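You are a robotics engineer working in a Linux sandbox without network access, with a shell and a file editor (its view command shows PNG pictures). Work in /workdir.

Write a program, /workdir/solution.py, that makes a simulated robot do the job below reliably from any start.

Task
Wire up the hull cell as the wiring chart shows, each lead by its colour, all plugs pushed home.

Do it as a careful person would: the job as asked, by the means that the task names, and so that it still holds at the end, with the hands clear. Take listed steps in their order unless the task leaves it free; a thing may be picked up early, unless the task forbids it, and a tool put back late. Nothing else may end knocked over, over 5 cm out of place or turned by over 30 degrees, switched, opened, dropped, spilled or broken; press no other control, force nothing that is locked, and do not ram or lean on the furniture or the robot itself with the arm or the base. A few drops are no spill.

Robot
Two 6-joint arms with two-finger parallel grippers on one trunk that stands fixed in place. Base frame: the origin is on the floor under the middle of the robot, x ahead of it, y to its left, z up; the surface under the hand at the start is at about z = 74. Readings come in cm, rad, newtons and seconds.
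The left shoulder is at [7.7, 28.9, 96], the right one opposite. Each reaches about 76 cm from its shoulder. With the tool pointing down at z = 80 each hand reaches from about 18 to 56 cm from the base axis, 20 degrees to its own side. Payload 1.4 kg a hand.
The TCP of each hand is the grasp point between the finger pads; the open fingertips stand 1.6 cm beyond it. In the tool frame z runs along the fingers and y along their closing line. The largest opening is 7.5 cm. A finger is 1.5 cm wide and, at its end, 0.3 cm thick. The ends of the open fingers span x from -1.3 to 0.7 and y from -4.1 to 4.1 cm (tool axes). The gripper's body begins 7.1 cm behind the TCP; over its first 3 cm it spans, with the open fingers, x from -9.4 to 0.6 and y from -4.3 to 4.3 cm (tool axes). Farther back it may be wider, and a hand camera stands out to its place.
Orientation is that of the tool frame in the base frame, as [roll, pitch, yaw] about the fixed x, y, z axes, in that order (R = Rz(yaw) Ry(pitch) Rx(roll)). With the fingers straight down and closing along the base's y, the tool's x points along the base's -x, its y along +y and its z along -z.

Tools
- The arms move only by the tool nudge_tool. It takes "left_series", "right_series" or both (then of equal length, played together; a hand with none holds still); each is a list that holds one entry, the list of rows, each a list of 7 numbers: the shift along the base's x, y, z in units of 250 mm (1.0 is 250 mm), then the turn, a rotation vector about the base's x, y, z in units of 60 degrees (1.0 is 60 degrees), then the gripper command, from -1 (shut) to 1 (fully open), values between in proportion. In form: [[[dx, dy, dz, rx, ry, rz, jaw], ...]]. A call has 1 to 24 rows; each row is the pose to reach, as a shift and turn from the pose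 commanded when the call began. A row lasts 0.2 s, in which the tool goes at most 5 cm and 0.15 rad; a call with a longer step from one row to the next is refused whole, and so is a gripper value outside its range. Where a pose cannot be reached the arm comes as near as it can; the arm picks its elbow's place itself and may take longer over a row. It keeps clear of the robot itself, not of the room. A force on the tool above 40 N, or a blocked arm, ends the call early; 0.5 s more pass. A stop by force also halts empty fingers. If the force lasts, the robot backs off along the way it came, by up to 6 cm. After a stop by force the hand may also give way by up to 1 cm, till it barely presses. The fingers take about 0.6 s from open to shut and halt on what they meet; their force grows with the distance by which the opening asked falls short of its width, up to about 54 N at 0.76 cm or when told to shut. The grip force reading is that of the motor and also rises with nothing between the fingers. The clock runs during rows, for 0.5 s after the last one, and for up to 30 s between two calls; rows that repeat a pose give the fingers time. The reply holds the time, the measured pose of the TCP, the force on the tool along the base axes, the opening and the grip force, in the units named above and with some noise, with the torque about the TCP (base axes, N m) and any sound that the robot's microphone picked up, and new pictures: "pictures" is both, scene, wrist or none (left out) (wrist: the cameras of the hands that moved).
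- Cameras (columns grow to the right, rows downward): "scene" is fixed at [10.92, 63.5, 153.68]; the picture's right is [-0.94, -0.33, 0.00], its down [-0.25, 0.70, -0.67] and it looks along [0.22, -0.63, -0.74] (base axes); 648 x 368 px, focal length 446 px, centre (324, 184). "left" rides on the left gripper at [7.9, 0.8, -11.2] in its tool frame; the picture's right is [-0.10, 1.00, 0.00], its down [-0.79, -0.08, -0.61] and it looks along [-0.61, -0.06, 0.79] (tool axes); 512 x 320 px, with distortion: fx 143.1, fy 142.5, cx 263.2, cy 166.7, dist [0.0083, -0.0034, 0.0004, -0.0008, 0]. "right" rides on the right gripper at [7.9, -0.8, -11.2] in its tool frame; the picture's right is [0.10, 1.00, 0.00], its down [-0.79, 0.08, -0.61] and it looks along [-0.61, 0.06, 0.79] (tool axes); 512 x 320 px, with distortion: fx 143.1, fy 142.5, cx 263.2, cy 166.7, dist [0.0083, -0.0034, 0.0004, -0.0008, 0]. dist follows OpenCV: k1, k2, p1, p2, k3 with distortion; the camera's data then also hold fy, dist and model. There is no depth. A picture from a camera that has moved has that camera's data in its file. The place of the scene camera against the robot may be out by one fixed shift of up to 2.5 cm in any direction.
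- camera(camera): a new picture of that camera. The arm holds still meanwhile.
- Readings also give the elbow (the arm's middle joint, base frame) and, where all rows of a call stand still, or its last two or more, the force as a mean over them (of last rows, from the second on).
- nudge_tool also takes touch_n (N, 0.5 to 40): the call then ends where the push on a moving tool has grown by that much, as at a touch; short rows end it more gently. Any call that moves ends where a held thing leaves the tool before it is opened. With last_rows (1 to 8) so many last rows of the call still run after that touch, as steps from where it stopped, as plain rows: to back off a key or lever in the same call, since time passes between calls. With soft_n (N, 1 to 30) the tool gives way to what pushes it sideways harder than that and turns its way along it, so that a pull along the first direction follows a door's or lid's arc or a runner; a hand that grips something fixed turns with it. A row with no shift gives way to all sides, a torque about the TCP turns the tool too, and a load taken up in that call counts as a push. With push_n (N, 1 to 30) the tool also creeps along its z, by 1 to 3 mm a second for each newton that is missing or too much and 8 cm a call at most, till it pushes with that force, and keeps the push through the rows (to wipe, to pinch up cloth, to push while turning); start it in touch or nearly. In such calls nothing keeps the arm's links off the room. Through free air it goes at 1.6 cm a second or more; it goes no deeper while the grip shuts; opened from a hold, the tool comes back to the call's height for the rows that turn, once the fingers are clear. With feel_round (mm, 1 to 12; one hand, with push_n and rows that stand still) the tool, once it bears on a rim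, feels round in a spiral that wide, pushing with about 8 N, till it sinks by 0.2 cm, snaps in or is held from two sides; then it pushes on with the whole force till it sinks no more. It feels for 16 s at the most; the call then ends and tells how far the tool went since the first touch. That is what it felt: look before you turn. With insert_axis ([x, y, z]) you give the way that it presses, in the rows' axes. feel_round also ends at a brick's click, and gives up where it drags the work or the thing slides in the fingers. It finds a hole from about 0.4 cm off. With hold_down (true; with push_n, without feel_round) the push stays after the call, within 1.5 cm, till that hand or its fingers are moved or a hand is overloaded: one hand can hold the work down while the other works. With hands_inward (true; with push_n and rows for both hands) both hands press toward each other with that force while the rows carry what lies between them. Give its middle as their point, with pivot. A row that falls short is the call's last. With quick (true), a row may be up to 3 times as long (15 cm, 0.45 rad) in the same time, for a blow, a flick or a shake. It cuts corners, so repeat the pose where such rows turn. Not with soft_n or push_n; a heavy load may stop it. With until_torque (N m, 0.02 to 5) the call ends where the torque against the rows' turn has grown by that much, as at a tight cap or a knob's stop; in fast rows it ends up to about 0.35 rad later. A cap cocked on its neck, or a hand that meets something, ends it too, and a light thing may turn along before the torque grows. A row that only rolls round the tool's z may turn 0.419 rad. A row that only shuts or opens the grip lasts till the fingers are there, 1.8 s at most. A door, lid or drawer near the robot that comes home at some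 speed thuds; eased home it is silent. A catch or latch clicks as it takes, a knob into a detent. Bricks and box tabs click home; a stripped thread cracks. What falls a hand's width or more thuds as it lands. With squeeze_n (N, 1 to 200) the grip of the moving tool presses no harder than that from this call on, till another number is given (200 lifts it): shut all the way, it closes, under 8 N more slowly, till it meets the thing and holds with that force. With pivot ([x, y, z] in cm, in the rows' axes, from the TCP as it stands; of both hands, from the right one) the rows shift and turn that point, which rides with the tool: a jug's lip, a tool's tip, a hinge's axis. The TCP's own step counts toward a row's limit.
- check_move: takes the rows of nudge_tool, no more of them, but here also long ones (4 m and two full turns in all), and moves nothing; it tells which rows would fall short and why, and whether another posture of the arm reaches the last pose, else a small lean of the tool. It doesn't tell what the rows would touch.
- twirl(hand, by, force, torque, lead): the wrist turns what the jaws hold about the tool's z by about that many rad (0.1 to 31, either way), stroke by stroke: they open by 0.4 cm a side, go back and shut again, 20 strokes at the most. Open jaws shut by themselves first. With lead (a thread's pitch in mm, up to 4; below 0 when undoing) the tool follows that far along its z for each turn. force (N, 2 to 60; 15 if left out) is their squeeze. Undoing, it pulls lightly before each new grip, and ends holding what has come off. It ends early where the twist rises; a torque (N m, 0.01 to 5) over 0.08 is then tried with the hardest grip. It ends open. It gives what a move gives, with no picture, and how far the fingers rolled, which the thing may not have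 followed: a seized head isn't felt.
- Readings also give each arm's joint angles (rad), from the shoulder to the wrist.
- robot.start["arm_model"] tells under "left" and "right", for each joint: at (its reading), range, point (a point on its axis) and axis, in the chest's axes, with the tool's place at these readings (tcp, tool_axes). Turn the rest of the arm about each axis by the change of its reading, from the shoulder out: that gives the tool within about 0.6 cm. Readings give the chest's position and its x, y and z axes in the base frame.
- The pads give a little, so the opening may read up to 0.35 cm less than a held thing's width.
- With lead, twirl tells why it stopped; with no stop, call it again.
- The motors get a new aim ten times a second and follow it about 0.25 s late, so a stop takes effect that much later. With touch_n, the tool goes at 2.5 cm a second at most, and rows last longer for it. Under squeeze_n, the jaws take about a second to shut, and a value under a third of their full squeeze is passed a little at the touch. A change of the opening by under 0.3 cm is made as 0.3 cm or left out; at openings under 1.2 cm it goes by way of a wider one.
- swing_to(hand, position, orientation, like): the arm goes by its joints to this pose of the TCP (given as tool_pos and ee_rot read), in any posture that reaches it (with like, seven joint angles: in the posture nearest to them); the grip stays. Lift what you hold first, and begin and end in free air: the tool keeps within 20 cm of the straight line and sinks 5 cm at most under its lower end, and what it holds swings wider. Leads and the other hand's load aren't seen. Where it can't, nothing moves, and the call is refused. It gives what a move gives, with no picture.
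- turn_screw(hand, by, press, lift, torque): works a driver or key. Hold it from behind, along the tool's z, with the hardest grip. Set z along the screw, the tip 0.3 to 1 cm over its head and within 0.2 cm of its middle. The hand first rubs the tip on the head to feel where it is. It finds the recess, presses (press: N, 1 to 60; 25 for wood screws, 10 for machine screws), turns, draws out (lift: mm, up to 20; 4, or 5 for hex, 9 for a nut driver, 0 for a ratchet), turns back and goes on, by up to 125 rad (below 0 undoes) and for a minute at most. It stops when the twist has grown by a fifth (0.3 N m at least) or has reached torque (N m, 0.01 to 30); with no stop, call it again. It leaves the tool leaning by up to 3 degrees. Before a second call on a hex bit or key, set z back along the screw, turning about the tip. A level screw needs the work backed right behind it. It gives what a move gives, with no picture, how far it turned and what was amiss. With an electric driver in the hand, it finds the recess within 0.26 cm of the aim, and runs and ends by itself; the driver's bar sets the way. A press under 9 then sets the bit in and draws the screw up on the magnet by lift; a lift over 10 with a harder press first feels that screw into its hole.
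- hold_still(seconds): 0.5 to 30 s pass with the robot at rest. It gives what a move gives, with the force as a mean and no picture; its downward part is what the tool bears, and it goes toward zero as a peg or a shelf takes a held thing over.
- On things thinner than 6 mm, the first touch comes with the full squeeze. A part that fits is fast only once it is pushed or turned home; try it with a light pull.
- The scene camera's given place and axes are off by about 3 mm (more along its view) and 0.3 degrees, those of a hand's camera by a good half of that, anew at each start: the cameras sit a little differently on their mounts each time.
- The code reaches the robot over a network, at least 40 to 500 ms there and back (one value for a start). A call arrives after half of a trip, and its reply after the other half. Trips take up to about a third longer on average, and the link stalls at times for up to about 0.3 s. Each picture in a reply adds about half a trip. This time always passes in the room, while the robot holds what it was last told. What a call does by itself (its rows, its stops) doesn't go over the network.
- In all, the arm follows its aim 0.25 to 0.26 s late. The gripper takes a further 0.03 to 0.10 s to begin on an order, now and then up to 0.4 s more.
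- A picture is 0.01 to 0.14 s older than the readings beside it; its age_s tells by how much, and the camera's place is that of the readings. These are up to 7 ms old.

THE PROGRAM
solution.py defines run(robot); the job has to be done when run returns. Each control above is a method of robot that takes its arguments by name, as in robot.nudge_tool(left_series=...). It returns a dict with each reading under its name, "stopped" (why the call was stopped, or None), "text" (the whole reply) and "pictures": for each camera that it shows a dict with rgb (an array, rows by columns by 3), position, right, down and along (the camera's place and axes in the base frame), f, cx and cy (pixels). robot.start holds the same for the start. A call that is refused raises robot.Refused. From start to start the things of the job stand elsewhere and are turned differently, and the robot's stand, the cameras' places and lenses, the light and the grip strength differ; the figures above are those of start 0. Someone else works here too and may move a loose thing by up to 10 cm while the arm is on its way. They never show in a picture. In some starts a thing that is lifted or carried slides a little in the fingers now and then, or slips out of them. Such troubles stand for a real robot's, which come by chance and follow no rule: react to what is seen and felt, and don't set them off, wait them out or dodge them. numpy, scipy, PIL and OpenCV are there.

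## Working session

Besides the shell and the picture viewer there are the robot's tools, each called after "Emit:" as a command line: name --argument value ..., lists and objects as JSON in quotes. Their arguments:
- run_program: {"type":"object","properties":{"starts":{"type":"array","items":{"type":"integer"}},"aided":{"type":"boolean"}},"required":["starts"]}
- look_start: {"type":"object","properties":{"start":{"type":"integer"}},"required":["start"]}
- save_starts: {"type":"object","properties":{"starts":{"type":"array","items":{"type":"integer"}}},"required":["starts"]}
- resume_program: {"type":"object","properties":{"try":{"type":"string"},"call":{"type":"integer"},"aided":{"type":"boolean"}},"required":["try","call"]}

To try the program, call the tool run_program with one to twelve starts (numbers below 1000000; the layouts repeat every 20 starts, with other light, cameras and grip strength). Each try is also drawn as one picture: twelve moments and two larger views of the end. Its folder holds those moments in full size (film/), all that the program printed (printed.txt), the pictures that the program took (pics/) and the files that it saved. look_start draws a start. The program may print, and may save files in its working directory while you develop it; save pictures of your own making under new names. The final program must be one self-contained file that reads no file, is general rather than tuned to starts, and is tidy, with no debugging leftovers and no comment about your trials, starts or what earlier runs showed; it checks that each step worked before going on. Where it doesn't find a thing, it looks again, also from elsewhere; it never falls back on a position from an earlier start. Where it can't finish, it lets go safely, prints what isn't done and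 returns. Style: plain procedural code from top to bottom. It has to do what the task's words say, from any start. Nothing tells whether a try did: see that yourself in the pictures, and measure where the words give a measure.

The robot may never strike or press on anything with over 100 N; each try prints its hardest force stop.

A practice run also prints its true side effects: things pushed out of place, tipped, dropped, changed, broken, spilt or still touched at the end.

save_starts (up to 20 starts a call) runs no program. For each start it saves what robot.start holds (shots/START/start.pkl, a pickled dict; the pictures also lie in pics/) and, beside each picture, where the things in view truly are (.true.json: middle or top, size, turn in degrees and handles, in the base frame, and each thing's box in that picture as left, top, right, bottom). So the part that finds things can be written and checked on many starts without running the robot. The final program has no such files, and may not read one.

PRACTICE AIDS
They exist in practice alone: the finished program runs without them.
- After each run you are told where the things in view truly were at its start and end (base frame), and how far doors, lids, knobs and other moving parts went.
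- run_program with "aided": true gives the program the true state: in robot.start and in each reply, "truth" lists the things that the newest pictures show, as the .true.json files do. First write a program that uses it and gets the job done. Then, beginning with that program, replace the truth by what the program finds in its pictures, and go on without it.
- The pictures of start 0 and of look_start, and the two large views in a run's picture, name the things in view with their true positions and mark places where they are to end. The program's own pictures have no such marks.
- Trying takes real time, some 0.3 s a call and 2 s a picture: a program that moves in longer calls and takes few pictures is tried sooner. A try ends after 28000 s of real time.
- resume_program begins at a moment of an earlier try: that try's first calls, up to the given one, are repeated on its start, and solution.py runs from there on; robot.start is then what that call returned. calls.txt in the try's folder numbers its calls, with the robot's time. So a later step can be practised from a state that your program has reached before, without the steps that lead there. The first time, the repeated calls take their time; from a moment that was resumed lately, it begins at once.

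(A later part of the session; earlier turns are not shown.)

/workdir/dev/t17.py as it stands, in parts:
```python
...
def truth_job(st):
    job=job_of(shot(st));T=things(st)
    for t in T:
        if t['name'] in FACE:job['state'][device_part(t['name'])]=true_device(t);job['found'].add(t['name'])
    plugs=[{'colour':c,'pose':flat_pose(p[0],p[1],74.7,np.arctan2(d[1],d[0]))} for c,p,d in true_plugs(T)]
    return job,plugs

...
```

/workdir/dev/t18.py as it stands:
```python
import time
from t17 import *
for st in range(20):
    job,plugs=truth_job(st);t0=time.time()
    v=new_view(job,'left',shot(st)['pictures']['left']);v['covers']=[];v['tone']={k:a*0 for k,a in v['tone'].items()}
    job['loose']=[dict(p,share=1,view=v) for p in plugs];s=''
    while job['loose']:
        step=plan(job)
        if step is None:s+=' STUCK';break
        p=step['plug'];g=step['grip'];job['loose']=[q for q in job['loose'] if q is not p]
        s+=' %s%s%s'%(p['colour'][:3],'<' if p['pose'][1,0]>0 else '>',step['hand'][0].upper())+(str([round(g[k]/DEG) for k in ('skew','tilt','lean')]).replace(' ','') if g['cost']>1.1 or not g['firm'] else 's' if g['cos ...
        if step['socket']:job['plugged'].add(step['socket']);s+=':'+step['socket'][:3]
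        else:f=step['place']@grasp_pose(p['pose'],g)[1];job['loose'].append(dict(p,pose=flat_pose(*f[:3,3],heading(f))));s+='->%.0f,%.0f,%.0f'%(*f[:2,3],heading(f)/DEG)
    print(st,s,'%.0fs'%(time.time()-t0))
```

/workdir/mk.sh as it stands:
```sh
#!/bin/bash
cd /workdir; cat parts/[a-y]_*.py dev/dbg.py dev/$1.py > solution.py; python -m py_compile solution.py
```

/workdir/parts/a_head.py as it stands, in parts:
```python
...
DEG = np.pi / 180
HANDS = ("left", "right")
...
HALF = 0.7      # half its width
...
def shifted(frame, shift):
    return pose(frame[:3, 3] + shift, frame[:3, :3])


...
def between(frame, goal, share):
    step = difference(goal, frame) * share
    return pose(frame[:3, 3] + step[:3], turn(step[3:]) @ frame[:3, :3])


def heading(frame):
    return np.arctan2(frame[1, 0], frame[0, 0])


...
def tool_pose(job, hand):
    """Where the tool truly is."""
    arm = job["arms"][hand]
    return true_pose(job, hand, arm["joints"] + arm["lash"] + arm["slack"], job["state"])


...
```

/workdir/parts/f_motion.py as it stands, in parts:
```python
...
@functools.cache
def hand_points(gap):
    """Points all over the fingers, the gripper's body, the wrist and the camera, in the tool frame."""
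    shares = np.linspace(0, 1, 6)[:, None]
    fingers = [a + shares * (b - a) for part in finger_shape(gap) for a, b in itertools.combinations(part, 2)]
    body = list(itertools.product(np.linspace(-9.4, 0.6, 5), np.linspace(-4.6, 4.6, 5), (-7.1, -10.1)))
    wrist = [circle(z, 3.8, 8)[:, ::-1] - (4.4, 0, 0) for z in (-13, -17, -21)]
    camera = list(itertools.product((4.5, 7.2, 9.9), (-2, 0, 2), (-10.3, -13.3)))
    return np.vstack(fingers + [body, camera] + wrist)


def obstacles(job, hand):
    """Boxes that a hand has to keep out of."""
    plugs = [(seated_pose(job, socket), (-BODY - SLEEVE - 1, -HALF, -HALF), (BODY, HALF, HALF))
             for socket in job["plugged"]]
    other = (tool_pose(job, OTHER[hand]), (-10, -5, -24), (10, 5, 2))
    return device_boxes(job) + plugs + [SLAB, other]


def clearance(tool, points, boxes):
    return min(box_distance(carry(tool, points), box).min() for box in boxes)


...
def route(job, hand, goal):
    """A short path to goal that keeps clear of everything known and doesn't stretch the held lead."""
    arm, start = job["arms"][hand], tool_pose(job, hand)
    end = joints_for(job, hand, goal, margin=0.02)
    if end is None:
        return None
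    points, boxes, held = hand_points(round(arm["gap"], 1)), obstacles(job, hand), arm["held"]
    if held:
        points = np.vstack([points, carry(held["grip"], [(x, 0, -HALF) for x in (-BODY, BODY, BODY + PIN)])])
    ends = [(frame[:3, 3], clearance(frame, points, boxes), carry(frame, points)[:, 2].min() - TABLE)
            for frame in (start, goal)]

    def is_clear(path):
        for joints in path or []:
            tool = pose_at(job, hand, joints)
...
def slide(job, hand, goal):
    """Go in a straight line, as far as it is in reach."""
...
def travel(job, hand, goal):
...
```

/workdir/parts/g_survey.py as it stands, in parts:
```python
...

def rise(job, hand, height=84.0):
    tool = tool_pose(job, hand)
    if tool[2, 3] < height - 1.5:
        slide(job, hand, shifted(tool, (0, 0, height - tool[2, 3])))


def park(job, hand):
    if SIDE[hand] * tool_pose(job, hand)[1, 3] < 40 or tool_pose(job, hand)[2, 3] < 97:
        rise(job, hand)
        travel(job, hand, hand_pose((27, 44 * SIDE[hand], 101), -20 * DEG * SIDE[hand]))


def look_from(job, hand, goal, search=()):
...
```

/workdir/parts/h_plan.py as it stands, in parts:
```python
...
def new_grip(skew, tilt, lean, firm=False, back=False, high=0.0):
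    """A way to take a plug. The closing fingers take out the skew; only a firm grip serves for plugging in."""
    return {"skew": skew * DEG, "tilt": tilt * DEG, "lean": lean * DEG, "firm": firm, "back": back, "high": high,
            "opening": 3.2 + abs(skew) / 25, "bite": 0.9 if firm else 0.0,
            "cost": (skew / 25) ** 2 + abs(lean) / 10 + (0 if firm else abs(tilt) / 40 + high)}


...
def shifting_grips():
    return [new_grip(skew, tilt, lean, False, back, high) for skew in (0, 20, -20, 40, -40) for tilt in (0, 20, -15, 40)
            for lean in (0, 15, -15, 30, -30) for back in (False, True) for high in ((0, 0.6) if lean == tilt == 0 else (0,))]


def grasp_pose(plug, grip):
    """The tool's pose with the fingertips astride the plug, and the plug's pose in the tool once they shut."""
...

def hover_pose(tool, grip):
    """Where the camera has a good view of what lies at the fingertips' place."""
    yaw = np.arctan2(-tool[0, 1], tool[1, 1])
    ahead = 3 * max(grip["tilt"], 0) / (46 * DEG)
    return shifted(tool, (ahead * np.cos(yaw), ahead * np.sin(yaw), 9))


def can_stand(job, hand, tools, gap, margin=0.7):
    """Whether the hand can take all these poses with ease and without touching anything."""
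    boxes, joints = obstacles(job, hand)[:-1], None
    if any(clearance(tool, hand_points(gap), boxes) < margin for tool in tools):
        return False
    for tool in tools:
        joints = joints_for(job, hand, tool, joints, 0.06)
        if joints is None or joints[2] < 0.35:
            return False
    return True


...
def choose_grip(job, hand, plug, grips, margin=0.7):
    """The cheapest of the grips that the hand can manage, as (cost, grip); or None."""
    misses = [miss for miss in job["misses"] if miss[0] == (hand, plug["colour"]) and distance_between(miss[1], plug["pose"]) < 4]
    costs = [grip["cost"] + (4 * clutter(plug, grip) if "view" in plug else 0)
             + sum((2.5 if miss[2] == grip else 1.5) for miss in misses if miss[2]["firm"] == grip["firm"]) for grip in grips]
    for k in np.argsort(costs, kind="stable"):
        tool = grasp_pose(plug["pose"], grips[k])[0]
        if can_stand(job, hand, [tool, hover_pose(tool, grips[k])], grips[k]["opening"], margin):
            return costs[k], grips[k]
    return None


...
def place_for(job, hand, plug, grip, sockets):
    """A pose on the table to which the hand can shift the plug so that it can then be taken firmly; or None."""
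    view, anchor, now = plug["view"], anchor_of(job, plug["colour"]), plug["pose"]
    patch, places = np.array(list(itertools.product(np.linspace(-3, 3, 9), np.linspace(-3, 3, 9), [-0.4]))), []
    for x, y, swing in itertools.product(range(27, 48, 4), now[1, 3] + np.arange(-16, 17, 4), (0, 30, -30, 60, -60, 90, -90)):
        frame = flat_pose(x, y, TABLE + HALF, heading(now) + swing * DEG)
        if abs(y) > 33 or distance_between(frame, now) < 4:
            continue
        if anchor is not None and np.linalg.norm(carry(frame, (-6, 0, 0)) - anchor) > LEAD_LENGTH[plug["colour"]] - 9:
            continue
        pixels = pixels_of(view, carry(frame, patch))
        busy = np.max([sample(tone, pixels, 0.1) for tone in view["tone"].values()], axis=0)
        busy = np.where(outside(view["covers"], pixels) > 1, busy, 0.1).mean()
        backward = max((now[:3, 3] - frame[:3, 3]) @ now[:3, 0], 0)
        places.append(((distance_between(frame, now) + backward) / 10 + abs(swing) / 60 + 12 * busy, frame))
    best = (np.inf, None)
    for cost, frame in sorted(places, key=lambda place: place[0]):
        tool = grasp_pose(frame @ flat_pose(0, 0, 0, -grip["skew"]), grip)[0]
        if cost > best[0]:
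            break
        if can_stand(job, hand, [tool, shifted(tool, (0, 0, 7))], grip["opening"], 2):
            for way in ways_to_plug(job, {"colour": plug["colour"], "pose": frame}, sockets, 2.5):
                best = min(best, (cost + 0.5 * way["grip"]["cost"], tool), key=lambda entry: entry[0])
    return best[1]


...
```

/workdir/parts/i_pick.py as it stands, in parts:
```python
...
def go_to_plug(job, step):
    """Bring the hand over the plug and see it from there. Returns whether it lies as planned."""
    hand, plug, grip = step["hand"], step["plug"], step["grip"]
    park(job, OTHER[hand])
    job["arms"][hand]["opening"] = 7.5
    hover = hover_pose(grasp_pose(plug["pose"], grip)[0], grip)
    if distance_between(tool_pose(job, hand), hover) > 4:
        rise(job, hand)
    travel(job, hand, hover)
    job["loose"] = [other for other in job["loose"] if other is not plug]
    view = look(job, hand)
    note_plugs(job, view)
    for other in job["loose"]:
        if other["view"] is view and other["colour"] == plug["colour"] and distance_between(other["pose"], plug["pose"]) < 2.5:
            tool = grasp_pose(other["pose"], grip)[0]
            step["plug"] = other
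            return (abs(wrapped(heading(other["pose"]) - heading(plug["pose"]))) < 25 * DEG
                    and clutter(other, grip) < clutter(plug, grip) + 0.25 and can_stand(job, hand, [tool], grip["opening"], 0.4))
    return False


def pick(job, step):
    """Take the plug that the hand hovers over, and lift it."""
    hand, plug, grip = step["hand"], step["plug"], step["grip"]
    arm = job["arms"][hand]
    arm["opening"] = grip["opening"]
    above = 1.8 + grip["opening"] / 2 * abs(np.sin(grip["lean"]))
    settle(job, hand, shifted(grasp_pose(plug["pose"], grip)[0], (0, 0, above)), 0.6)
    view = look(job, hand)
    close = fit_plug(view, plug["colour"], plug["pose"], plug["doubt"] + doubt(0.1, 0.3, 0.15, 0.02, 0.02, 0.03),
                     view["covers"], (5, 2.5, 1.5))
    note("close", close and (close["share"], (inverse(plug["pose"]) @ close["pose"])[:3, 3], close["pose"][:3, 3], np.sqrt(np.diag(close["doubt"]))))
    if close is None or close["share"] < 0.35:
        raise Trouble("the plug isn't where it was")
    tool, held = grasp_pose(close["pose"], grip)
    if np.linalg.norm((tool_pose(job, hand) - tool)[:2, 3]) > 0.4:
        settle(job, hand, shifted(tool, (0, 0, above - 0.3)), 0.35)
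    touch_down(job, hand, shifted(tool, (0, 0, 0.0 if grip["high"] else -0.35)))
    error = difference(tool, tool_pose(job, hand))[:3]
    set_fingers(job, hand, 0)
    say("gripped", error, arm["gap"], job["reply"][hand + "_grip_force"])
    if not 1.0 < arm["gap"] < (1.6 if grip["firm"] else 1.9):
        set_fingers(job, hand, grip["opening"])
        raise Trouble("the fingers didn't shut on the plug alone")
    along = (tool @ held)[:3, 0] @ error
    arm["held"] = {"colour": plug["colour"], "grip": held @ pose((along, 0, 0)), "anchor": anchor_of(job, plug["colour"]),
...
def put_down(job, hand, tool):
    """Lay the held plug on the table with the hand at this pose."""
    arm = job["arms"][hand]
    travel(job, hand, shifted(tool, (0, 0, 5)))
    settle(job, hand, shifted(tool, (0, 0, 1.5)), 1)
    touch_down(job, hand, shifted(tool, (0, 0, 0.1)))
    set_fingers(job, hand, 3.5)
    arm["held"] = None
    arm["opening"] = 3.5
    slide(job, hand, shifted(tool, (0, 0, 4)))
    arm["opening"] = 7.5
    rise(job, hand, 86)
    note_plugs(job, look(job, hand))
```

```bash
cd /workdir/dev; cat > t19.py <<'EOF'
from t17 import *
for st,c,side in ((0,'red',1),(2,'red',-1),(17,'red',-1),(7,'black',1),(10,'black',-1),(8,'yellow',-1)):
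    job,plugs=truth_job(st);p=[p for p in plugs if p['colour']==c and p['pose'][1,0]*side>0][0];print(st,p['pose'][:2,3],heading(p['pose'])/DEG)
    for h in HANDS:
        ok=[]
        for g in sorted([new_grip(s,t,l,False,b) for s in (0,20,-20,40,-40) for t in (0,20,-15,-30,40) for l in (0,15,-15,30,-30,40,-40) for b in (0,1)],key=lambda g:g['cost']):
            tool=grasp_pose(p['pose'],g)[0]
            if can_stand(job,h,[tool],g['opening']):ok.append(str([round(g[k]/DEG) for k in ('skew','tilt','lean')]+[g['back']]).replace(' ','')+('' if can_stand(job,h,[hover_pose(tool,g)],g['opening']) else 'x')+('' if can_stand(job,h,[hover_pose(tool,g)],7.5) else 'w'))
        print('  ',h,len(ok),*ok[:9])
EOF
python t19.py
```

```text
0 [18.5 26.8] 92.12109639666149
   left 47 [0,0,30,0]xw [0,0,-30,1]xw [0,-15,30,0]xw [0,-15,-30,1]xw [0,20,30,0]xw [0,20,-30,1]xw [-20,0,30,0]xw [0,0,40,0]w [0,0,-40,1]xw
   right 3 [0,40,30,0]xw [0,40,40,0]xw [-20,20,40,0]xw
2 [ 18.11 -22.7 ] -94.39870535499553
   left 4 [0,40,-30,0]xw [-20,40,-30,0]xw [0,40,-40,0]xw [20,20,-40,0]xw
   right 36 [0,0,30,1]xw [0,0,-30,0]xw [0,-15,30,1]xw [0,20,-30,0]xw [0,0,40,1]xw [0,0,-40,0]xw [20,20,30,1]xw [0,-15,40,1]xw [0,-15,-40,0]xw
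17 [ 17.81 -18.9 ] -96.58194465517803
   left 4 [0,20,-30,0]xw [-20,40,-30,0]xw [0,40,-40,0]xw [-20,40,-40,0]xw
   right 20 [0,0,40,1]xw [0,0,-40,0]xw [0,-15,40,1]xw [-20,-30,30,1]xw [0,20,40,1]xw [20,0,40,1]xw [20,0,-40,0]xw [-20,0,40,1]xw [0,-30,40,1]xw
7 [51.18 20.  ] 77.00538320808347
   left 48 [0,20,-15,0]xw [0,-30,15,1]w [0,40,-15,0]xw [0,0,30,1] [-20,40,-15,0]xw [0,-15,30,1] [0,20,30,1] [0,20,-30,0] [20,0,30,1]
   right 8 [0,40,-15,0]xw [0,40,-30,0]xw [20,40,-30,0] [-20,40,-30,0]xw [0,40,-40,0] [20,20,-40,0]xw [20,40,-40,0] [-20,40,-40,0]xw
10 [ 54.08 -12.8 ] -77.47119229084846
   left 6 [0,20,30,0]xw [0,20,40,0] [20,40,40,0]w [40,40,30,0]xw [-40,-15,40,0]xw [40,40,40,0]xw
   right 42 [-20,-30,15,0]w [0,0,30,0]w [-20,40,-15,1]w [0,-15,30,0]w [0,20,30,0]w [0,20,-30,1]w [20,0,-30,1]w [-20,0,30,0]w [0,0,40,0]
8 [19.64 -4.01] -115.64100582430528
   left 35 [-20,-30,0,1]w [0,40,-15,0]xw [-20,-15,15,1]w [-20,-30,15,1]w [-40,-15,0,1]w [-20,40,-15,0]xw [-40,-30,0,1]w [0,-15,30,1]w [0,20,-30,0]w
   right 44 [-20,-30,0,1]w [0,-15,15,1]w [0,-30,15,1]xw [-20,-15,15,1]w [-20,-30,15,1]w [-40,-15,0,1]w [0,0,30,1]w [-40,-30,0,1]w [0,-15,30,1]w
```

```bash
cd /workdir; python - <<'EOF'
s=open('parts/h_plan.py').read()
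old=s[s.index('def hover_pose'):s.index('def can_stand')]
new='''def lifted(tool, height, ahead=0.0):
    """The tool's pose moved up and forward within the plane between the fingers."""
    onward = np.cross(tool[:3, 1], (0, 0, 1))
    onward /= np.linalg.norm(onward)
    return shifted(tool, ahead * onward + height * np.cross(onward, tool[:3, 1]))


def hover_pose(tool, grip):
    """Where the camera has a good view of what lies at the fingertips' place."""
    return lifted(tool, 9, 3 * np.sin(max(grip["tilt"], 0)) / np.sin(46 * DEG))


'''
s=s.replace(old,new).replace("[tool, hover_pose(tool, grips[k])]","[tool, lifted(tool, 3), hover_pose(tool, grips[k])]").replace("[tool, shifted(tool, (0, 0, 7))]","[tool, lifted(tool, 7)]")
s=s.replace("for tilt in (0, 20, -15, 40)\n            for lean in (0, 15, -15, 30, -30)","for tilt in (0, 20, -15, -30, 40)\n            for lean in (0, 15, -15, 30, -30, 40, -40)")
open('parts/h_plan.py','w').write(s)
s=open('parts/i_pick.py').read()
s=s.replace('job["arms"][hand]["opening"] = 7.5\n','job["arms"][hand]["opening"] = grip["opening"]\n').replace('''    arm["opening"] = grip["opening"]
    above''','    above')
s=s.replace('shifted(grasp_pose(plug["pose"], grip)[0], (0, 0, above))','lifted(grasp_pose(plug["pose"], grip)[0], above)').replace('shifted(tool, (0, 0, above - 0.3))','lifted(tool, above - 0.3)')
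s=s.replace('shifted(tool, (0, 0, 0.0 if grip["high"] else -0.35))','lifted(tool, 0.0 if grip["high"] else -0.35)')
s=s.replace('travel(job, hand, shifted(tool, (0, 0, 5)))','travel(job, hand, lifted(tool, 5))').replace('shifted(tool, (0, 0, 1.5))','lifted(tool, 1.5)').replace('shifted(tool, (0, 0, 0.1))','lifted(tool, 0.1)')
s=s.replace('''    arm["opening"] = 3.5
    slide(job, hand, shifted(tool, (0, 0, 4)))
    arm["opening"] = 7.5
    rise(job, hand, 86)
''','''    slide(job, hand, lifted(tool, 10))
''')
open('parts/i_pick.py','w').write(s)
s=open('parts/g_survey.py').read()
old=s[s.index('def rise'):s.index('def park')]
new='''def rise(job, hand, height=84.0):
    """Lift the hand, slanting away from what stands close by."""
    tool, boxes = tool_pose(job, hand), obstacles(job, hand)
    points, up = hand_points(round(job["arms"][hand]["gap"], 1)), height - tool[2, 3]
    if up > 1.5:
        goals = [shifted(tool, (slant * up, 0, up)) for slant in (0, 0.4, -0.4, 0.8, -0.8)]
        slide(job, hand, max(goals, key=lambda goal: min(
            [1.5] + [clearance(between(tool, goal, share), points, boxes) for share in (0.3, 0.6, 1)])))


'''
s=s.replace(old,new).replace('''        rise(job, hand)
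        travel(job, hand, goal)
''','''        rise(job, hand)
        job["arms"][hand]["opening"] = 7.5
        travel(job, hand, goal)
''')
open('parts/g_survey.py','w').write(s)
s=open('parts/f_motion.py').read()
s=s.replace('hand_points(round(arm["gap"], 1))','hand_points(arm["opening"])')
open('parts/f_motion.py','w').write(s)
s=open('parts/g_survey.py').read()
s=s.replace('hand_points(round(job["arms"][hand]["gap"], 1))','hand_points(job["arms"][hand]["opening"])')
open('parts/g_survey.py','w').write(s)
s=open('parts/f_motion.py').read()
s=s.replace('''def hand_points(gap):
    """Points all over the fingers, the gripper's body, the wrist and the camera, in the tool frame."""
    shares = np.linspace(0, 1, 6)[:, None]
''','''def hand_points(gap):
    """Points all over the fingers, the gripper's body, the wrist and the camera, in the tool frame."""
    gap, shares = max(gap, 2 * HALF), np.linspace(0, 1, 6)[:, None]
''')
open('parts/f_motion.py','w').write(s)
EOF
./mk.sh full; cd dev; python t18.py | grep -E "STUCK|^(0|2|7|10|17) "
```

```text
0  bla>L:CAT bla<L[0,0,0]->35,29,82 bla<L:MIN blu>L:HEA blu<Ls:HEA yel<R:ANO yel>L:OUT red>L[-12,46,-15]:IN red<L[0,0,30]->27,27,92 red<R:PLU 13s
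2  blu<R:HEA blu>R:HEA bla<Ls:MIN bla>L:CAT yel<R:ANO yel>L:OUT red<R:PLU red>R[0,0,30]->27,-27,-94 red>Rs:IN 7s
7  blu>Ls:HEA blu<L[-12,46,-15]:HEA bla>Rs:CAT yel<R:ANO yel>Rs:OUT red<L:PLU red>R[0,0,0]->31,-24,-96 red>Rs:IN STUCK 10s
10  bla<Ls:MIN blu>Rs:HEA blu<Ls:HEA red<L:PLU red>R[25,46,-15]:IN yel<R:ANO yel>Rs:OUT STUCK 8s
17  blu>L:HEA blu<R[0,46,-15]:HEA bla<L:MIN bla>L:CAT yel<R:ANO yel>L:OUT red<L:PLU red>R[0,0,40]->27,-31,-97 red>Rs:IN 9s
```

Emit:
run_program --starts '[14,6]' --aided true

```text
start 14: the program ran to its end; ended at 1924 s after 535 calls; force stops 1, the hardest at 40 N; side effects: none; picture: runs/024_start14/film.png
truly, at the start (base frame, cm): red lead middle [25.4, 23.2, 74.3]; red plug middle [23.4, 50.9, 74.7], turned 68.0 degrees; red plug middle [27.2, -4.4, 74.7], turned 102.0 degrees; yellow lead middle [31.0, 7.0, 74.3]; yellow plug middle [30.6, 26.7, 74.7], turned 124.0 degrees; yellow plug middle [31.6, -12.7, 74.7], turned 101.0 degrees; black lead middle [33.5, 13.2, 74.3]; black plug middle [30.7, 36.7, 74.7], turned 78.0 degrees; black plug middle [36.1, -10.4, 74.7], turned 90.0 degrees; blue lead middle [38.1, 17.3, 74.3]; blue plug middle [35.3, 40.8, 74.7], turned 101.0 degrees; blue plug middle [41.0, -6.3, 74.7], turned 99.0 degrees; rectifier middle [55.3, 31.3, 79.1], turned -89.0 degrees; ammeter middle [55.5, -7.2, 80.4], turned -98.0 degrees; hull cell middle [54.8, 11.3, 81.1], turned -88.0 degrees; green specimen middle [38.5, 56.0, 75.2], turned 58.0 degrees
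truly, at the end (base frame, cm): red lead middle [31.7, 9.3, 75.2]; red plug middle [24.6, 35.5, 74.7], turned 56.0 degrees; red plug middle [48.4, -9.3, 78.2], turned 150.0 degrees; yellow lead middle [37.9, 1.6, 76.3]; yellow plug middle [47.6, 5.5, 78.2], turned 33.0 degrees; yellow plug middle [49.3, -3.3, 78.2], turned 99.0 degrees; black lead middle [32.7, 21.9, 75.4]; black plug middle [45.9, 36.7, 78.2], turned -52.0 degrees; black plug middle [33.9, 0.0, 74.7], turned 161.0 degrees; blue lead middle [35.2, 21.7, 75.9]; blue plug middle [45.9, 31.2, 78.2], turned -29.0 degrees; blue plug middle [47.5, 11.0, 78.2], turned 101.0 degrees; green specimen middle [38.5, 56.0, 75.2], turned 58.0 degrees; black specimen middle [38.5, 62.0, 75.2], turned -90.0 degrees; green specimen middle [45.5, 56.0, 75.2], turned -53.0 degrees; red specimen middle [45.5, 62.0, 75.2], turned 95.0 degrees
[535] plugged 6 steps 40 cpu 664 ['the socket is not to be seen', "the plug won't go in", 'the arm was stopped: stopped']

start 6: the program ran to its end; ended at 2253 s after 922 calls; force stops 6, the hardest at 58 N; side effects: none; picture: runs/024_start6/film.png
truly, at the start (base frame, cm): red lead middle [27.2, -9.8, 74.3]; red plug middle [28.2, 17.9, 74.7], turned 62.0 degrees; red plug middle [26.1, -37.5, 74.7], turned 96.0 degrees; yellow lead middle [31.2, -8.0, 74.3]; yellow plug middle [31.6, 11.7, 74.7], turned 122.0 degrees; yellow plug middle [31.0, -27.7, 74.7], turned 99.0 degrees; black lead middle [37.0, 1.2, 74.3]; black plug middle [35.2, 24.8, 74.7], turned 76.0 degrees; black plug middle [38.5, -22.5, 74.7], turned 87.0 degrees; blue lead middle [44.5, -13.6, 74.3]; blue plug middle [43.5, 10.1, 74.7], turned 97.0 degrees; blue plug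 middle [45.7, -37.3, 74.7], turned 95.0 degrees; ammeter middle [58.8, -27.6, 80.4], turned -81.0 degrees; rectifier middle [57.1, 11.4, 79.1], turned -80.0 degrees; hull cell middle [59.1, -10.0, 81.1], turned -86.0 degrees; green specimen middle [38.5, 36.0, 75.2], turned 58.0 degrees
truly, at the end (base frame, cm): red lead middle [27.2, -9.8, 74.3]; red plug middle [28.2, 17.9, 74.7], turned 69.0 degrees; red plug middle [26.1, -37.5, 74.7], turned 96.0 degrees; yellow lead middle [35.2, -22.1, 75.3]; yellow plug middle [32.0, -7.9, 74.7], turned -10.0 degrees; yellow plug middle [51.7, -25.6, 78.2], turned 110.0 degrees; black lead middle [38.0, 1.0, 76.5]; black plug middle [46.9, 15.1, 78.2], turned 54.0 degrees; black plug middle [51.4, -5.0, 78.2], turned -135.0 degrees; blue lead middle [38.1, -1.5, 75.9]; blue plug middle [47.9, 9.7, 78.2], turned -61.0 degrees; blue plug middle [51.9, -10.5, 78.2], turned 171.0 degrees; thread guard middle [30.0, 51.5, 75.0], turned 180.0 degrees; black specimen middle [38.5, 42.0, 75.2], turned -90.0 degrees; green specimen middle [38.5, 36.0, 75.2], turned 58.0 degrees; red specimen middle [45.5, 42.0, 75.2], turned 95.0 degrees
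[922] plugged 5 steps 58 cpu 174 ['the arm was stopped: stopped', 'the arm was stopped: stopped', 'the arm was stopped: stopped', "the plug won't go in", 'the arm was stopped: stopped', 'the arm was stopped: stopped', "the fingers didn't shut on t", 'the arm was stopped: stopped']
```

```bash
cd /workdir; grep -F '] *' runs/024_start14/notes.txt | cut -c1-150 | head -120
```

```text
[31] * devices [47.27 31.23  0.01 48.71 11.02  0.03 49.93 -6.55 -0.14]
[31] * search 0
[44] * STEP blue [35.23 40.66] 97 left HEAT skew/tilt/lean [0, 46, 0]   clutter 0.03 cost -9.91
[46] * STEP black [30.75 36.88] 98 left MINUS skew/tilt/lean [0, 46, 0]   clutter 0.02 cost -9.79
[53] * gripped [-0.04  0.01 -0.18] 1.30 58.20
[57] * held 0.26 [ 0.    0.   -0.09] [ 0.38  4.06 -0.12]
[60] * held 0.27 [-0.01  0.   -0.17] [ 0.28  1.17 -0.99]
[60] * lined up ['MINUS', 'HEAT', 'PLUS', 'CATHODE', 'HEATER', 'ANODE', 'OUT']
[73] * entered 3 [-2.07  0.17  0.27] [-1.62  0.12  0.41]
[89] * held 0.24 [-0.03  0.    0.22] [ 0.2  -1.75 -0.65]
[92] * held 0.25 [-0.02  0.   -0.16] [ 0.06 -0.02 -0.69]
[92] * lined up ['HEAT', 'PLUS', 'CATHODE', 'HEATER', 'ANODE', 'OUT']
[92] * TROUBLE the socket is not to be seen
[101] * STEP blue [35.44 41.04] 94 left HEAT skew/tilt/lean [0, 46, 0]   clutter 0.00 cost -10.05
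[109] * gripped [ 0.14 -0.08 -0.14] 1.30 57.70
[113] * held 0.66 [ 0.02 -0.25 -0.15] [-0.38  1.78  0.78]
[116] * held 0.58 [ 0.04  0.04 -0.01] [ 0.28 -4.42 -0.36]
[116] * lined up ['MINUS', 'HEAT', 'PLUS', 'CATHODE', 'HEATER', 'ANODE', 'OUT', 'IN']
[150] * held 0.57 [ 0.   -0.06  0.04] [-0.17  1.75  0.61]
[153] * held 0.56 [ 0.   -0.01  0.02] [ 0.18 -1.84  0.66]
[153] * lined up ['MINUS', 'HEAT', 'PLUS', 'CATHODE', 'HEATER', 'ANODE', 'OUT', 'IN']
[188] * held 0.63 [0.02 0.07 0.01] [ 0.08  1.69 -1.84]
[192] * held 0.57 [ 0.02 -0.    0.02] [ 0.4   0.4  -1.04]
[192] * lined up ['MINUS', 'HEAT', 'PLUS', 'CATHODE', 'HEATER', 'ANODE', 'OUT', 'IN']
[198] * entered 1 [-1.23  0.04  0.07] [-0.73  0.13  0.09]
[212] * TROUBLE the plug won't go in
[220] * STEP black [ 36.  -10.6] -84 left CATHODE skew/tilt/lean [0, 46, 0]   clutter 0.00 cost -10.84
[227] * TROUBLE the arm was stopped: stopped in row 13 (left hand): the force on the tool passed its limit at 40 N (the readings are from after the st
[228] * STEP black [38.43 56.4 ] -63 left CATHODE skew/tilt/lean [12, 46, 0]   clutter 0.08 cost -10.08
[231] * STEP blue [40.96 -6.04] -79 left HEATER skew/tilt/lean [0, 46, 0]   clutter 0.00 cost -9.53
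[239] * gripped [-0.45  0.15 -0.1 ] 1.30 58.20
[243] * held 0.84 [-0.01 -0.27 -0.08] [-0.34  5.73 -0.42]
[246] * held 0.88 [-0.02 -0.02 -0.04] [ 0.45 -2.06 -0.64]
[246] * lined up ['MINUS', 'HEAT', 'PLUS', 'CATHODE', 'HEATER', 'ANODE', 'OUT', 'IN']
[258] * entered 3 [-0.57  0.17 -0.03] [-0.06  0.03  0.14]
[263] * snap 19 [ 0.69  0.18 -0.01]
[266] * STEP blue [35.29 39.66] 95 left HEAT skew/tilt/lean [0, 46, 0]   clutter 0.00 cost -13.50
[268] * STEP blue [36.8  47.11] 70 left HEAT skew/tilt/lean [0, 46, 0]   clutter 0.00 cost -13.50
[270] * STEP blue [36.75 46.69] 69 left HEAT skew/tilt/lean [12, 46, 0]   clutter 0.25 cost -12.27
[277] * gripped [-0.51 -0.1  -0.11] 1.30 58.40
[281] * held 0.65 [ 0.01 -0.19 -0.03] [ 0.29  4.19 -0.94]
[284] * held 0.72 [ 0.02 -0.01  0.03] [-0.51 -1.47  0.03]
[284] * lined up ['MINUS', 'HEAT', 'PLUS', 'CATHODE', 'OUT']
[290] * entered 1 [-0.95 -0.08 -0.01] [-0.53  0.07  0.15]
[299] * snap 29 [0.5  0.03 0.08]
[302] * STEP black [30.59 35.39] 95 left MINUS skew/tilt/lean [-12, 46, 0]   clutter 0.00 cost -8.90
[309] * gripped [ 0.07 -0.25 -0.1 ] 1.30 58.40
[313] * held 0.31 [-0.03 -0.   -0.08] [ 0.5   1.96 -0.08]
[316] * held 0.25 [-0.02 -0.    0.01] [ 0.56 -0.81 -0.08]
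[316] * lined up ['MINUS', 'PLUS', 'CATHODE', 'OUT']
[324] * entered 2 [-1.37  0.    0.06] [-0.96  0.24  0.13]
[329] * snap 19 [0.21 0.28 0.05]
[332] * STEP black [ 37.53 -23.97] 1 left CATHODE skew/tilt/lean [-25, 46, 0]   clutter 0.00 cost -13.20
[335] * STEP black [36.82 -9.56] -69 left CATHODE skew/tilt/lean [-12, 46, 0]   clutter 0.03 cost -13.16
[337] * STEP red [23.23 51.35] 91 left PLUS skew/tilt/lean [0, 46, 0]   clutter 0.00 cost -8.46
[340] * STEP red [26.67 -4.12] -88 left IN skew/tilt/lean [0, 46, 0]   clutter 0.05 cost -7.79
[344] * STEP yellow [ 31.3  -12.84] -89 left OUT skew/tilt/lean [0, 46, 0]   clutter 0.00 cost -7.72
[351] * gripped [ 0.14  0.47 -0.24] 1.30 58.20
[355] * held 0.84 [-0.02 -0.26 -0.26] [-0.    0.48 -0.51]
[359] * held 0.83 [-0.    0.01 -0.01] [ 0.51 -0.98  0.1 ]
[359] * lined up ['CATHODE', 'ANODE', 'OUT', 'IN']
[365] * entered 1 [-0.7   0.31  0.04] [-0.15  0.19  0.22]
[372] * snap 23 [ 0.68  0.48 -0.07]
[375] * STEP yellow [30.45 26.02] 90 right ANODE skew/tilt/lean [-12, 46, 0]   clutter 0.39 cost -13.20
[380] * STEP yellow [25.43 25.59] 108 right ANODE skew/tilt/lean [0, 46, 0]   clutter 0.40 cost -13.38
[382] * STEP yellow [25.24 25.6 ] 108 right ANODE skew/tilt/lean [0, 46, 0]   clutter 1 cost -11.00
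[390] * gripped [ 0.   -0.57 -0.82] 1.28 58.00
[394] * held 0.55 [-0.03 -0.1  -0.72] [ 0.06 -1.96  0.47]
[397] * held 0.85 [-0.03 -0.01 -0.14] [ 0.17  6.65 -0.28]
[397] * lined up ['PLUS', 'CATHODE', 'ANODE', 'IN']
[404] * entered 1 [-0.83 -0.15 -0.08] [-0.28 -0.03 -0.03]
[407] * snap 15 [ 0.52 -0.18 -0.12]
[410] * STEP red [26.87 -4.25] -86 left IN skew/tilt/lean [-12, 46, 0]   clutter 0.27 cost -6.73
[420] * gripped [-0.2   0.57 -0.21] 1.32 58.30
[424] * held 0.80 [-0.   -0.23 -0.16] [-0.4  -1.5  -0.52]
[427] * held 0.85 [0.01 0.02 0.03] [ 0.07 -0.96 -0.38]
[427] * lined up ['IN']
[432] * entered 0 [-1.63  0.09  0.04] [-1.06  0.28  0.28]
[440] * snap 26 [ 0.36  0.7  -0.08]
[443] * STEP red [23.8  50.48] 93 left PLUS skew/tilt/lean [12, 46, 0]   clutter 0.50 cost -12.78
[446] * search 0
[449] * STEP black [33.47  1.14] -66 left CATHODE skew/tilt/lean [12, 46, 0]   clutter 0.94 cost -10.44
[453] * STEP black [33.03  1.31] 112 right CATHODE skew/tilt/lean [12, 46, 0]   clutter 0.71 cost -9.78
[458] * STEP black [32.7   1.68] -72 left CATHODE skew/tilt/lean [0, 46, 0]   clutter 1 cost -10.39
[463] * search 0
[465] * search 1
[467] * STEP black [33.34  0.34] -69 left CATHODE skew/tilt/lean [0, 46, 0]   clutter 1 cost -10.31
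[469] * search 0
[471] * STEP black [33.47  0.15] -69 left CATHODE skew/tilt/lean [0, 46, 0]   clutter 1 cost -11.00
[473] * search 0
[475] * STEP black [33.49  0.14] -69 left CATHODE skew/tilt/lean [0, 46, 0]   clutter 1 cost -11.00
[477] * search 0
[479] * STEP black [33.5   0.24] -69 left CATHODE skew/tilt/lean [0, 46, 0]   clutter 1 cost -10.77
[481] * search 0
[483] * STEP black [33.5  0.1] -69 left CATHODE skew/tilt/lean [0, 46, 0]   clutter 1 cost -11.00
[485] * search 0
[487] * STEP black [33.52  0.11] -69 left CATHODE skew/tilt/lean [0, 46, 0]   clutter 1 cost -11.00
[489] * search 0
[491] * STEP black [33.17  0.95] -69 left CATHODE skew/tilt/lean [-12, 46, 0]   clutter 0.89 cost -10.40
[493] * search 0
[495] * STEP black [33.49  0.15] -69 left CATHODE skew/tilt/lean [0, 46, 0]   clutter 1 cost -11.00
[497] * search 0
[499] * STEP black [33.49  0.2 ] -69 left CATHODE skew/tilt/lean [0, 46, 0]   clutter 1 cost -11.00
[501] * search 0
[503] * STEP black [33.19  1.04] -70 left CATHODE skew/tilt/lean [-12, 46, 0]   clutter 0.91 cost -10.24
[505] * search 0
[507] * STEP black [33.03  1.32] -70 left CATHODE skew/tilt/lean [-12, 46, 0]   clutter 0.94 cost -10.12
[509] * search 0
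[511] * STEP black [33.37  0.48] -69 left CATHODE skew/tilt/lean [0, 46, 0]   clutter 1 cost -10.69
[513] * search 0
[515] * STEP black [33.52  0.12] -69 left CATHODE skew/tilt/lean [0, 46, 0]   clutter 1 cost -11.00
[517] * search 0
[519] * STEP black [33.19  0.95] -70 left CATHODE skew/tilt/lean [-12, 46, 0]   clutter 0.87 cost -10.47
[521] * search 0
[523] * STEP black [33.49  0.12] -69 left CATHODE skew/tilt/lean [0, 46, 0]   clutter 1 cost -11.00
[525] * search 0
[527] * STEP black [33.52  0.1 ] -69 left CATHODE skew/tilt/lean [0, 46, 0]   clutter 1 cost -11.00
[529] * search 0
[531] * STEP black [33.38  0.16] -70 left CATHODE skew/tilt/lean [12, 46, 0]   clutter 0.89 cost -11.08
[535] * plugged 6 steps 40 cpu 664 ['the socket is not to be seen', "the plug won't go in", 'the arm was stopped: stopped']
```

View /workdir/runs/024_start14/film.png

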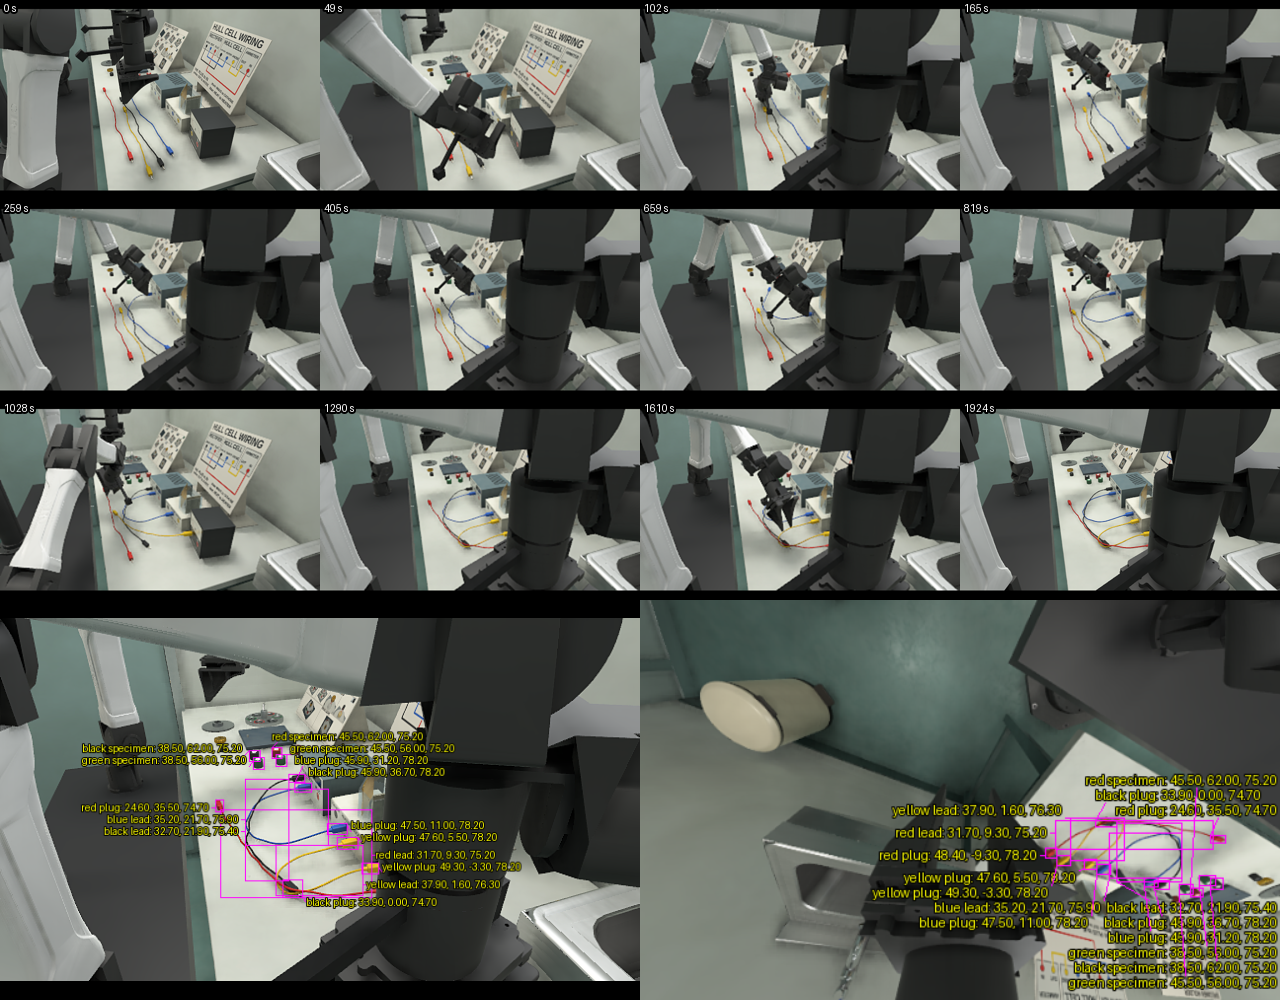

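```bash
cd /workdir; for r in 024_start14 024_start6 023_start0 022_start0 019_start0; do echo $r; stat -c '%y %s %n' runs/$r/{solution.py,notes.txt,log.pkl,film.png,calls.txt} | cut -c12-19,36-; ls runs/$r/pics | wc -l; ls -l --time-style=full-iso runs/$r/pics | sed -n '2p;$p' | awk '{print $7,$9}'; done; du -sh runs; df -h /workdir | tail -1; head -3 runs/024_start14/calls.txt | cut -c1-200; tail -2 runs/024_start14/calls.txt | cut -c1-200
```

```text
024_start14
21:12:37 68028 runs/024_start14/solution.py
22:03:14 91110 runs/024_start14/notes.txt
22:03:14 4170857 runs/024_start14/log.pkl
00:00:00 1391864 runs/024_start14/film.png
00:00:00 11855 runs/024_start14/calls.txt
230
00:00:00.000000000 000_left.json
00:00:00.000000000 601_left.png
024_start6
21:12:36 68028 runs/024_start6/solution.py
22:12:30 139793 runs/024_start6/notes.txt
22:12:30 6055571 runs/024_start6/log.pkl
00:00:00 1562033 runs/024_start6/film.png
00:00:00 20938 runs/024_start6/calls.txt
332
00:00:00.000000000 000_left.json
00:00:00.000000000 991_right.png
023_start0
20:50:56 49210 runs/023_start0/solution.py
20:55:31 2221 runs/023_start0/notes.txt
20:55:31 12984434 runs/023_start0/log.pkl
00:00:00 1336641 runs/023_start0/film.png
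00:00:00 2655 runs/023_start0/calls.txt
36
00:00:00.000000000 139_scene.json
00:00:00.000000000 164_scene.png
022_start0
20:44:19 49978 runs/022_start0/solution.py
20:49:03 8800 runs/022_start0/notes.txt
20:49:03 8438647 runs/022_start0/log.pkl
00:00:00 1377681 runs/022_start0/film.png
00:00:00 2484 runs/022_start0/calls.txt
24
00:00:00.000000000 081_left.json
00:00:00.000000000 153_scene.png
019_start0
20:22:27 49349 runs/019_start0/solution.py
20:35:42 19698 runs/019_start0/notes.txt
20:35:42 4328143 runs/019_start0/log.pkl
00:00:00 1416293 runs/019_start0/film.png
00:00:00 4407 runs/019_start0/calls.txt
12
00:00:00.000000000 079_scene.json
00:00:00.000000000 247_scene.png
637M	runs
/dev/vda        252G  2.2G   79G   3% /
1 5.0 s nudge_tool
2 7.6 s nudge_tool
3 7.7 s camera
534 1923.2 s nudge_tool
535 1924.2 s nudge_tool
```

```bash
cd /workdir; grep -F '] *' runs/024_start6/notes.txt | cut -c1-130 | grep -v "lined up" | sed 's/skew.tilt.lean//' | head -95
```

```text
[31] * devices [ 48.51   9.37   0.16  52.14 -11.05   0.06  52.26 -29.07   0.15]
[31] * search 0
[44] * STEP blue [42.98  9.26] 88 right HEAT  [0, 46, 0]   clutter 0.06 cost -10.44
[50] * TROUBLE the arm was stopped: stopped in row 3 (right hand): the force on the tool passed its limit at 40 N (the readings ar
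[51] * STEP black [ 37.46 -22.44] -85 left CATHODE  [0, 46, 0]   clutter 0.00 cost -8.97
[62] * TROUBLE the arm was stopped: stopped in row 17 (left hand): the force on the tool passed its limit at 40 N (the readings ar
[63] * STEP blue [ 44.2  -38.32] -91 right HEATER  [0, 46, 0]   clutter 0.00 cost -10.86
[72] * gripped [-0.02 -0.17 -0.24] 1.29 50.00
[76] * held 0.59 [ 0.01 -0.18 -0.34] [-0.11  2.21  0.52]
[80] * held 0.82 [-0.02  0.01 -0.05] [ 0.25 -0.83  0.06]
[96] * entered 5 [-0.63 -0.11 -0.08] [-0.08 -0.2   0.02]
[100] * snap 17 [ 0.64 -0.3  -0.12]
[103] * STEP blue [42.71  9.95] 92 right HEAT  [-12, 46, 0]   clutter 0.31 cost -12.03
[105] * STEP black [ 36.97 -22.75] -87 right CATHODE  [12, 46, 0]   clutter 0.04 cost -8.68
[113] * gripped [-0.05 -0.01 -0.35] 1.32 50.60
[117] * held 0.36 [-0.03 -0.   -0.24] [ 0.5   2.39 -0.49]
[120] * held 0.33 [-0.01 -0.    0.01] [ 0.42  0.29 -0.29]
[131] * entered 2 [-0.76 -0.23 -0.11] [-0.34 -0.1   0.05]
[138] * snap 23 [ 0.47 -0.37 -0.25]
[141] * STEP black [34.58 24.35] 93 right MINUS  [0, 46, 0]   clutter 0.00 cost -14.50
[143] * STEP black [ 35.36 -56.31] -103 right MINUS  [0, 46, 0]   clutter 1 cost -10.17
[148] * STEP black [37.47 43.37] -92 left MINUS  [25, 46, 0]   clutter 1 cost -9.44
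[151] * STEP black [34.39 23.91] 72 left MINUS  [0, 46, 0]   clutter 0.00 cost -15.00
[154] * STEP blue [44.67 19.48] 41 left HEAT  [0, 46, -15]   clutter 0.00 cost -13.50
[156] * STEP blue [44.69 19.02] 41 left HEAT  [0, 46, -15]   clutter 1 cost -9.50
[165] * gripped [-0.44  0.19 -0.24] 1.29 49.40
[169] * held 0.72 [-0.01 -0.31 -0.09] [ 0.53  2.97 -0.58]
[172] * held 0.86 [0.01 0.01 0.03] [-0.14 -1.34 -0.67]
[178] * entered 1 [-1.63  0.07  0.31] [-1.15  0.09  0.27]
[183] * snap 19 [-0.02  0.29  0.02]
[186] * STEP black [35.15 24.64] 72 left MINUS  [0, 46, 0]   clutter 0.00 cost -15.00
[188] * STEP black [37.59 35.67] -85 left MINUS  [12, 46, 0]   clutter 1 cost -9.85
[191] * STEP black [34.37 23.8 ] 70 left MINUS  [0, 46, 0]   clutter 0.00 cost -15.00
[194] * STEP black [34.92 24.07] 70 left MINUS  [-12, 46, 0]   clutter 0.52 cost -12.47
[196] * STEP black [35.06 24.36] 71 left MINUS  [0, 46, 0]   clutter 1 cost -10.45
[203] * gripped [-0.22  0.06 -0.25] 1.29 50.70
[207] * held 0.35 [-0.02 -0.   -0.1 ] [0.4  6.82 0.44]
[210] * held 0.30 [-0.01  0.    0.  ] [ 0.36 -0.05  0.29]
[219] * entered 2 [-1.32  0.35  0.  ] [-0.76  0.35  0.11]
[225] * snap 21 [ 0.02  0.47 -0.02]
[228] * STEP yellow [30.62 11.4 ] 89 right ANODE  [0, 46, 0]   clutter 0.00 cost -7.54
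[232] * STEP yellow [ 29.67 -28.12] -90 right OUT  [25, 46, 0]   clutter 0.00 cost -6.56
[243] * gripped [-0.1   0.03 -0.38] 1.29 50.00
[247] * held 0.69 [ 0.   -0.13 -0.28] [ 0.57  1.23 -0.91]
[250] * held 0.70 [ 0.03 -0.09 -0.01] [-0.11 -2.93  0.39]
[281] * entered 12 [-1.09 -0.13  0.21] [-0.6  -0.22  0.4 ]
[289] * snap 26 [ 0.1  -0.15 -0.01]
[292] * STEP yellow [30.83 11.46] 84 right ANODE  [12, 46, 0]   clutter 0.35 cost -13.39
[294] * search 0
[296] * STEP yellow [29.09  0.47] 100 right ANODE  [0, 46, 0]   clutter 1 cost -11.00
[304] * gripped [-0.25 -0.2  -0.41] 1.35 50.10
[306] * TROUBLE the arm was stopped: stopped in row 16 (right hand): the force on the tool passed its limit at 58 N (the readings 
[313] * STEP yellow [29.25  2.07] 109 right ANODE  [-12, 46, 0]   clutter 0.53 cost -11.16
[315] * STEP yellow [29.17  1.99] 109 left ('shift', array([34.9 , -1.73]))  [0, 0, 0] back high clutter 0.28 cost -
[324] * gripped [-0.26  0.29 -0.34] 1.29 50.30
[332] * STEP yellow [34.67 -1.81] 76 right ANODE  [0, 46, 0]   clutter 0.00 cost -13.50
[342] * gripped [-0.09 -0.23 -0.37] 1.32 49.80
[346] * held 0.63 [-0.04 -0.18 -0.17] [ 0.56 -9.2  -0.9 ]
[349] * held 0.56 [-0.03 -0.01  0.07] [ 0.09 -3.02 -1.25]
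[384] * held 0.71 [-0.09 -0.01 -0.33] [-0.45 15.13 -0.24]
[387] * held 0.88 [-0.01  0.01  0.01] [-0.28 -0.59  0.62]
[423] * held 0.70 [-0.01 -0.02  0.03] [ 0.67 -1.45  0.28]
[426] * held 0.83 [-0.02  0.01 -0.04] [-0.48  2.26 -0.44]
[458] * TROUBLE the plug won't go in
[466] * STEP yellow [35.28 -1.25] 77 right ANODE  [0, 46, 0]   clutter 0.00 cost -12.00
[473] * TROUBLE the arm was stopped: stopped in row 14 (right hand): the force on the tool passed its limit at 40 N (the readings 
[474] * STEP yellow [35.31 -1.32] 77 left ('shift', array([39.07, -5.02]))  [0, 0, 0] back  clutter 0.07 cost -11.23
[483] * gripped [-0.22  0.32 -0.44] 1.32 49.60
[491] * STEP yellow [38.49 -4.28] 54 right ANODE  [0, 46, 0]   clutter 0.00 cost -12.00
[495] * STEP yellow [39.32 -4.1 ] 56 left ('shift', array([ 34.83, -12.34]))  [0, 0, 0]   clutter 0.05 cost -11.22
[499] * STEP yellow [39.29 -4.02] 55 left ('shift', array([34.83, -4.26]))  [0, 0, 0]  high clutter 0.30 cost -9.70
[506] * gripped [-0.15  0.11 -0.15] 1.32 49.90
[514] * STEP yellow [35.34 -4.29] 60 left ('shift', array([ 34.85, -12.55]))  [0, 0, 0]  high clutter 0.22 cost -10.
[521] * gripped [ 0.1  -0.01  0.01] 1.32 50.00
[529] * STEP yellow [ 35.53 -12.52] 45 right ANODE  [-12, 46, 0]   clutter 0.21 cost -10.93
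[537] * TROUBLE the arm was stopped: stopped in row 12 (right hand): the force on the tool passed its limit at 40 N (the readings 
[538] * STEP yellow [ 35.81 -12.57] 46 left ('shift', array([30.79, -8.79]))  [0, 0, 0]   clutter 0.00 cost -11.50
[542] * STEP yellow [ 35.66 -12.5 ] 45 left ('shift', array([30.79, -8.71]))  [0, 0, 0]  high clutter 0.26 cost -9.8
[549] * gripped [-0.65  0.55 -1.29] 0.00 37.90
[550] * TROUBLE the fingers didn't shut on the plug alone
[551] * STEP yellow [ 35.65 -12.55] 46 right ('shift', array([30.79, -8.77]))  [0, 0, 0]  high clutter 0.26 cost -9.
[560] * gripped [-0.13  0.13 -0.01] 1.32 50.20
[568] * STEP yellow [31.5  -8.59] 56 right ANODE  [0, 46, 0]   clutter 0.02 cost -11.90
[574] * TROUBLE the arm was stopped: stopped in row 12 (right hand): the force on the tool passed its limit at 40 N (the readings 
[575] * STEP yellow [31.73 -8.26] 56 left ('shift', array([ 34.83, -12.51]))  [0, 0, 0]   clutter 0.00 cost -11.49
[579] * STEP yellow [31.62 -8.41] 56 left ('shift', array([ 34.83, -12.66]))  [0, 0, 0]  high clutter 0.23 cost -9.9
[586] * TROUBLE the hand didn't get there
[587] * STEP yellow [31.59 -8.41] 56 right ('shift', array([ 34.83, -12.66]))  [0, 0, 0]  high clutter 0.24 cost -9.
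[596] * gripped [-0.24 -0.07 -0.21] 1.29 49.80
[604] * STEP yellow [ 34.96 -12.54] 49 right ('shift', array([30.8 , -8.77]))  [0, 0, 0]   clutter 0.04 cost -11.34
[611] * gripped [-0.3  -0.08 -0.35] 1.29 49.70
[619] * STEP yellow [30.74 -8.68] 66 right ('shift', array([ 34.88, -12.96]))  [0, 0, 0]   clutter 0.06 cost -11.27
[626] * gripped [-0.23 -0.09 -0.37] 1.29 49.90
[634] * STEP yellow [ 34.7  -12.92] 49 right ('shift', array([30.8 , -9.15]))  [0, 0, 0]   clutter 0.07 cost -11.23
[641] * gripped [ 0.03  0.04 -0.33] 1.29 49.90
```

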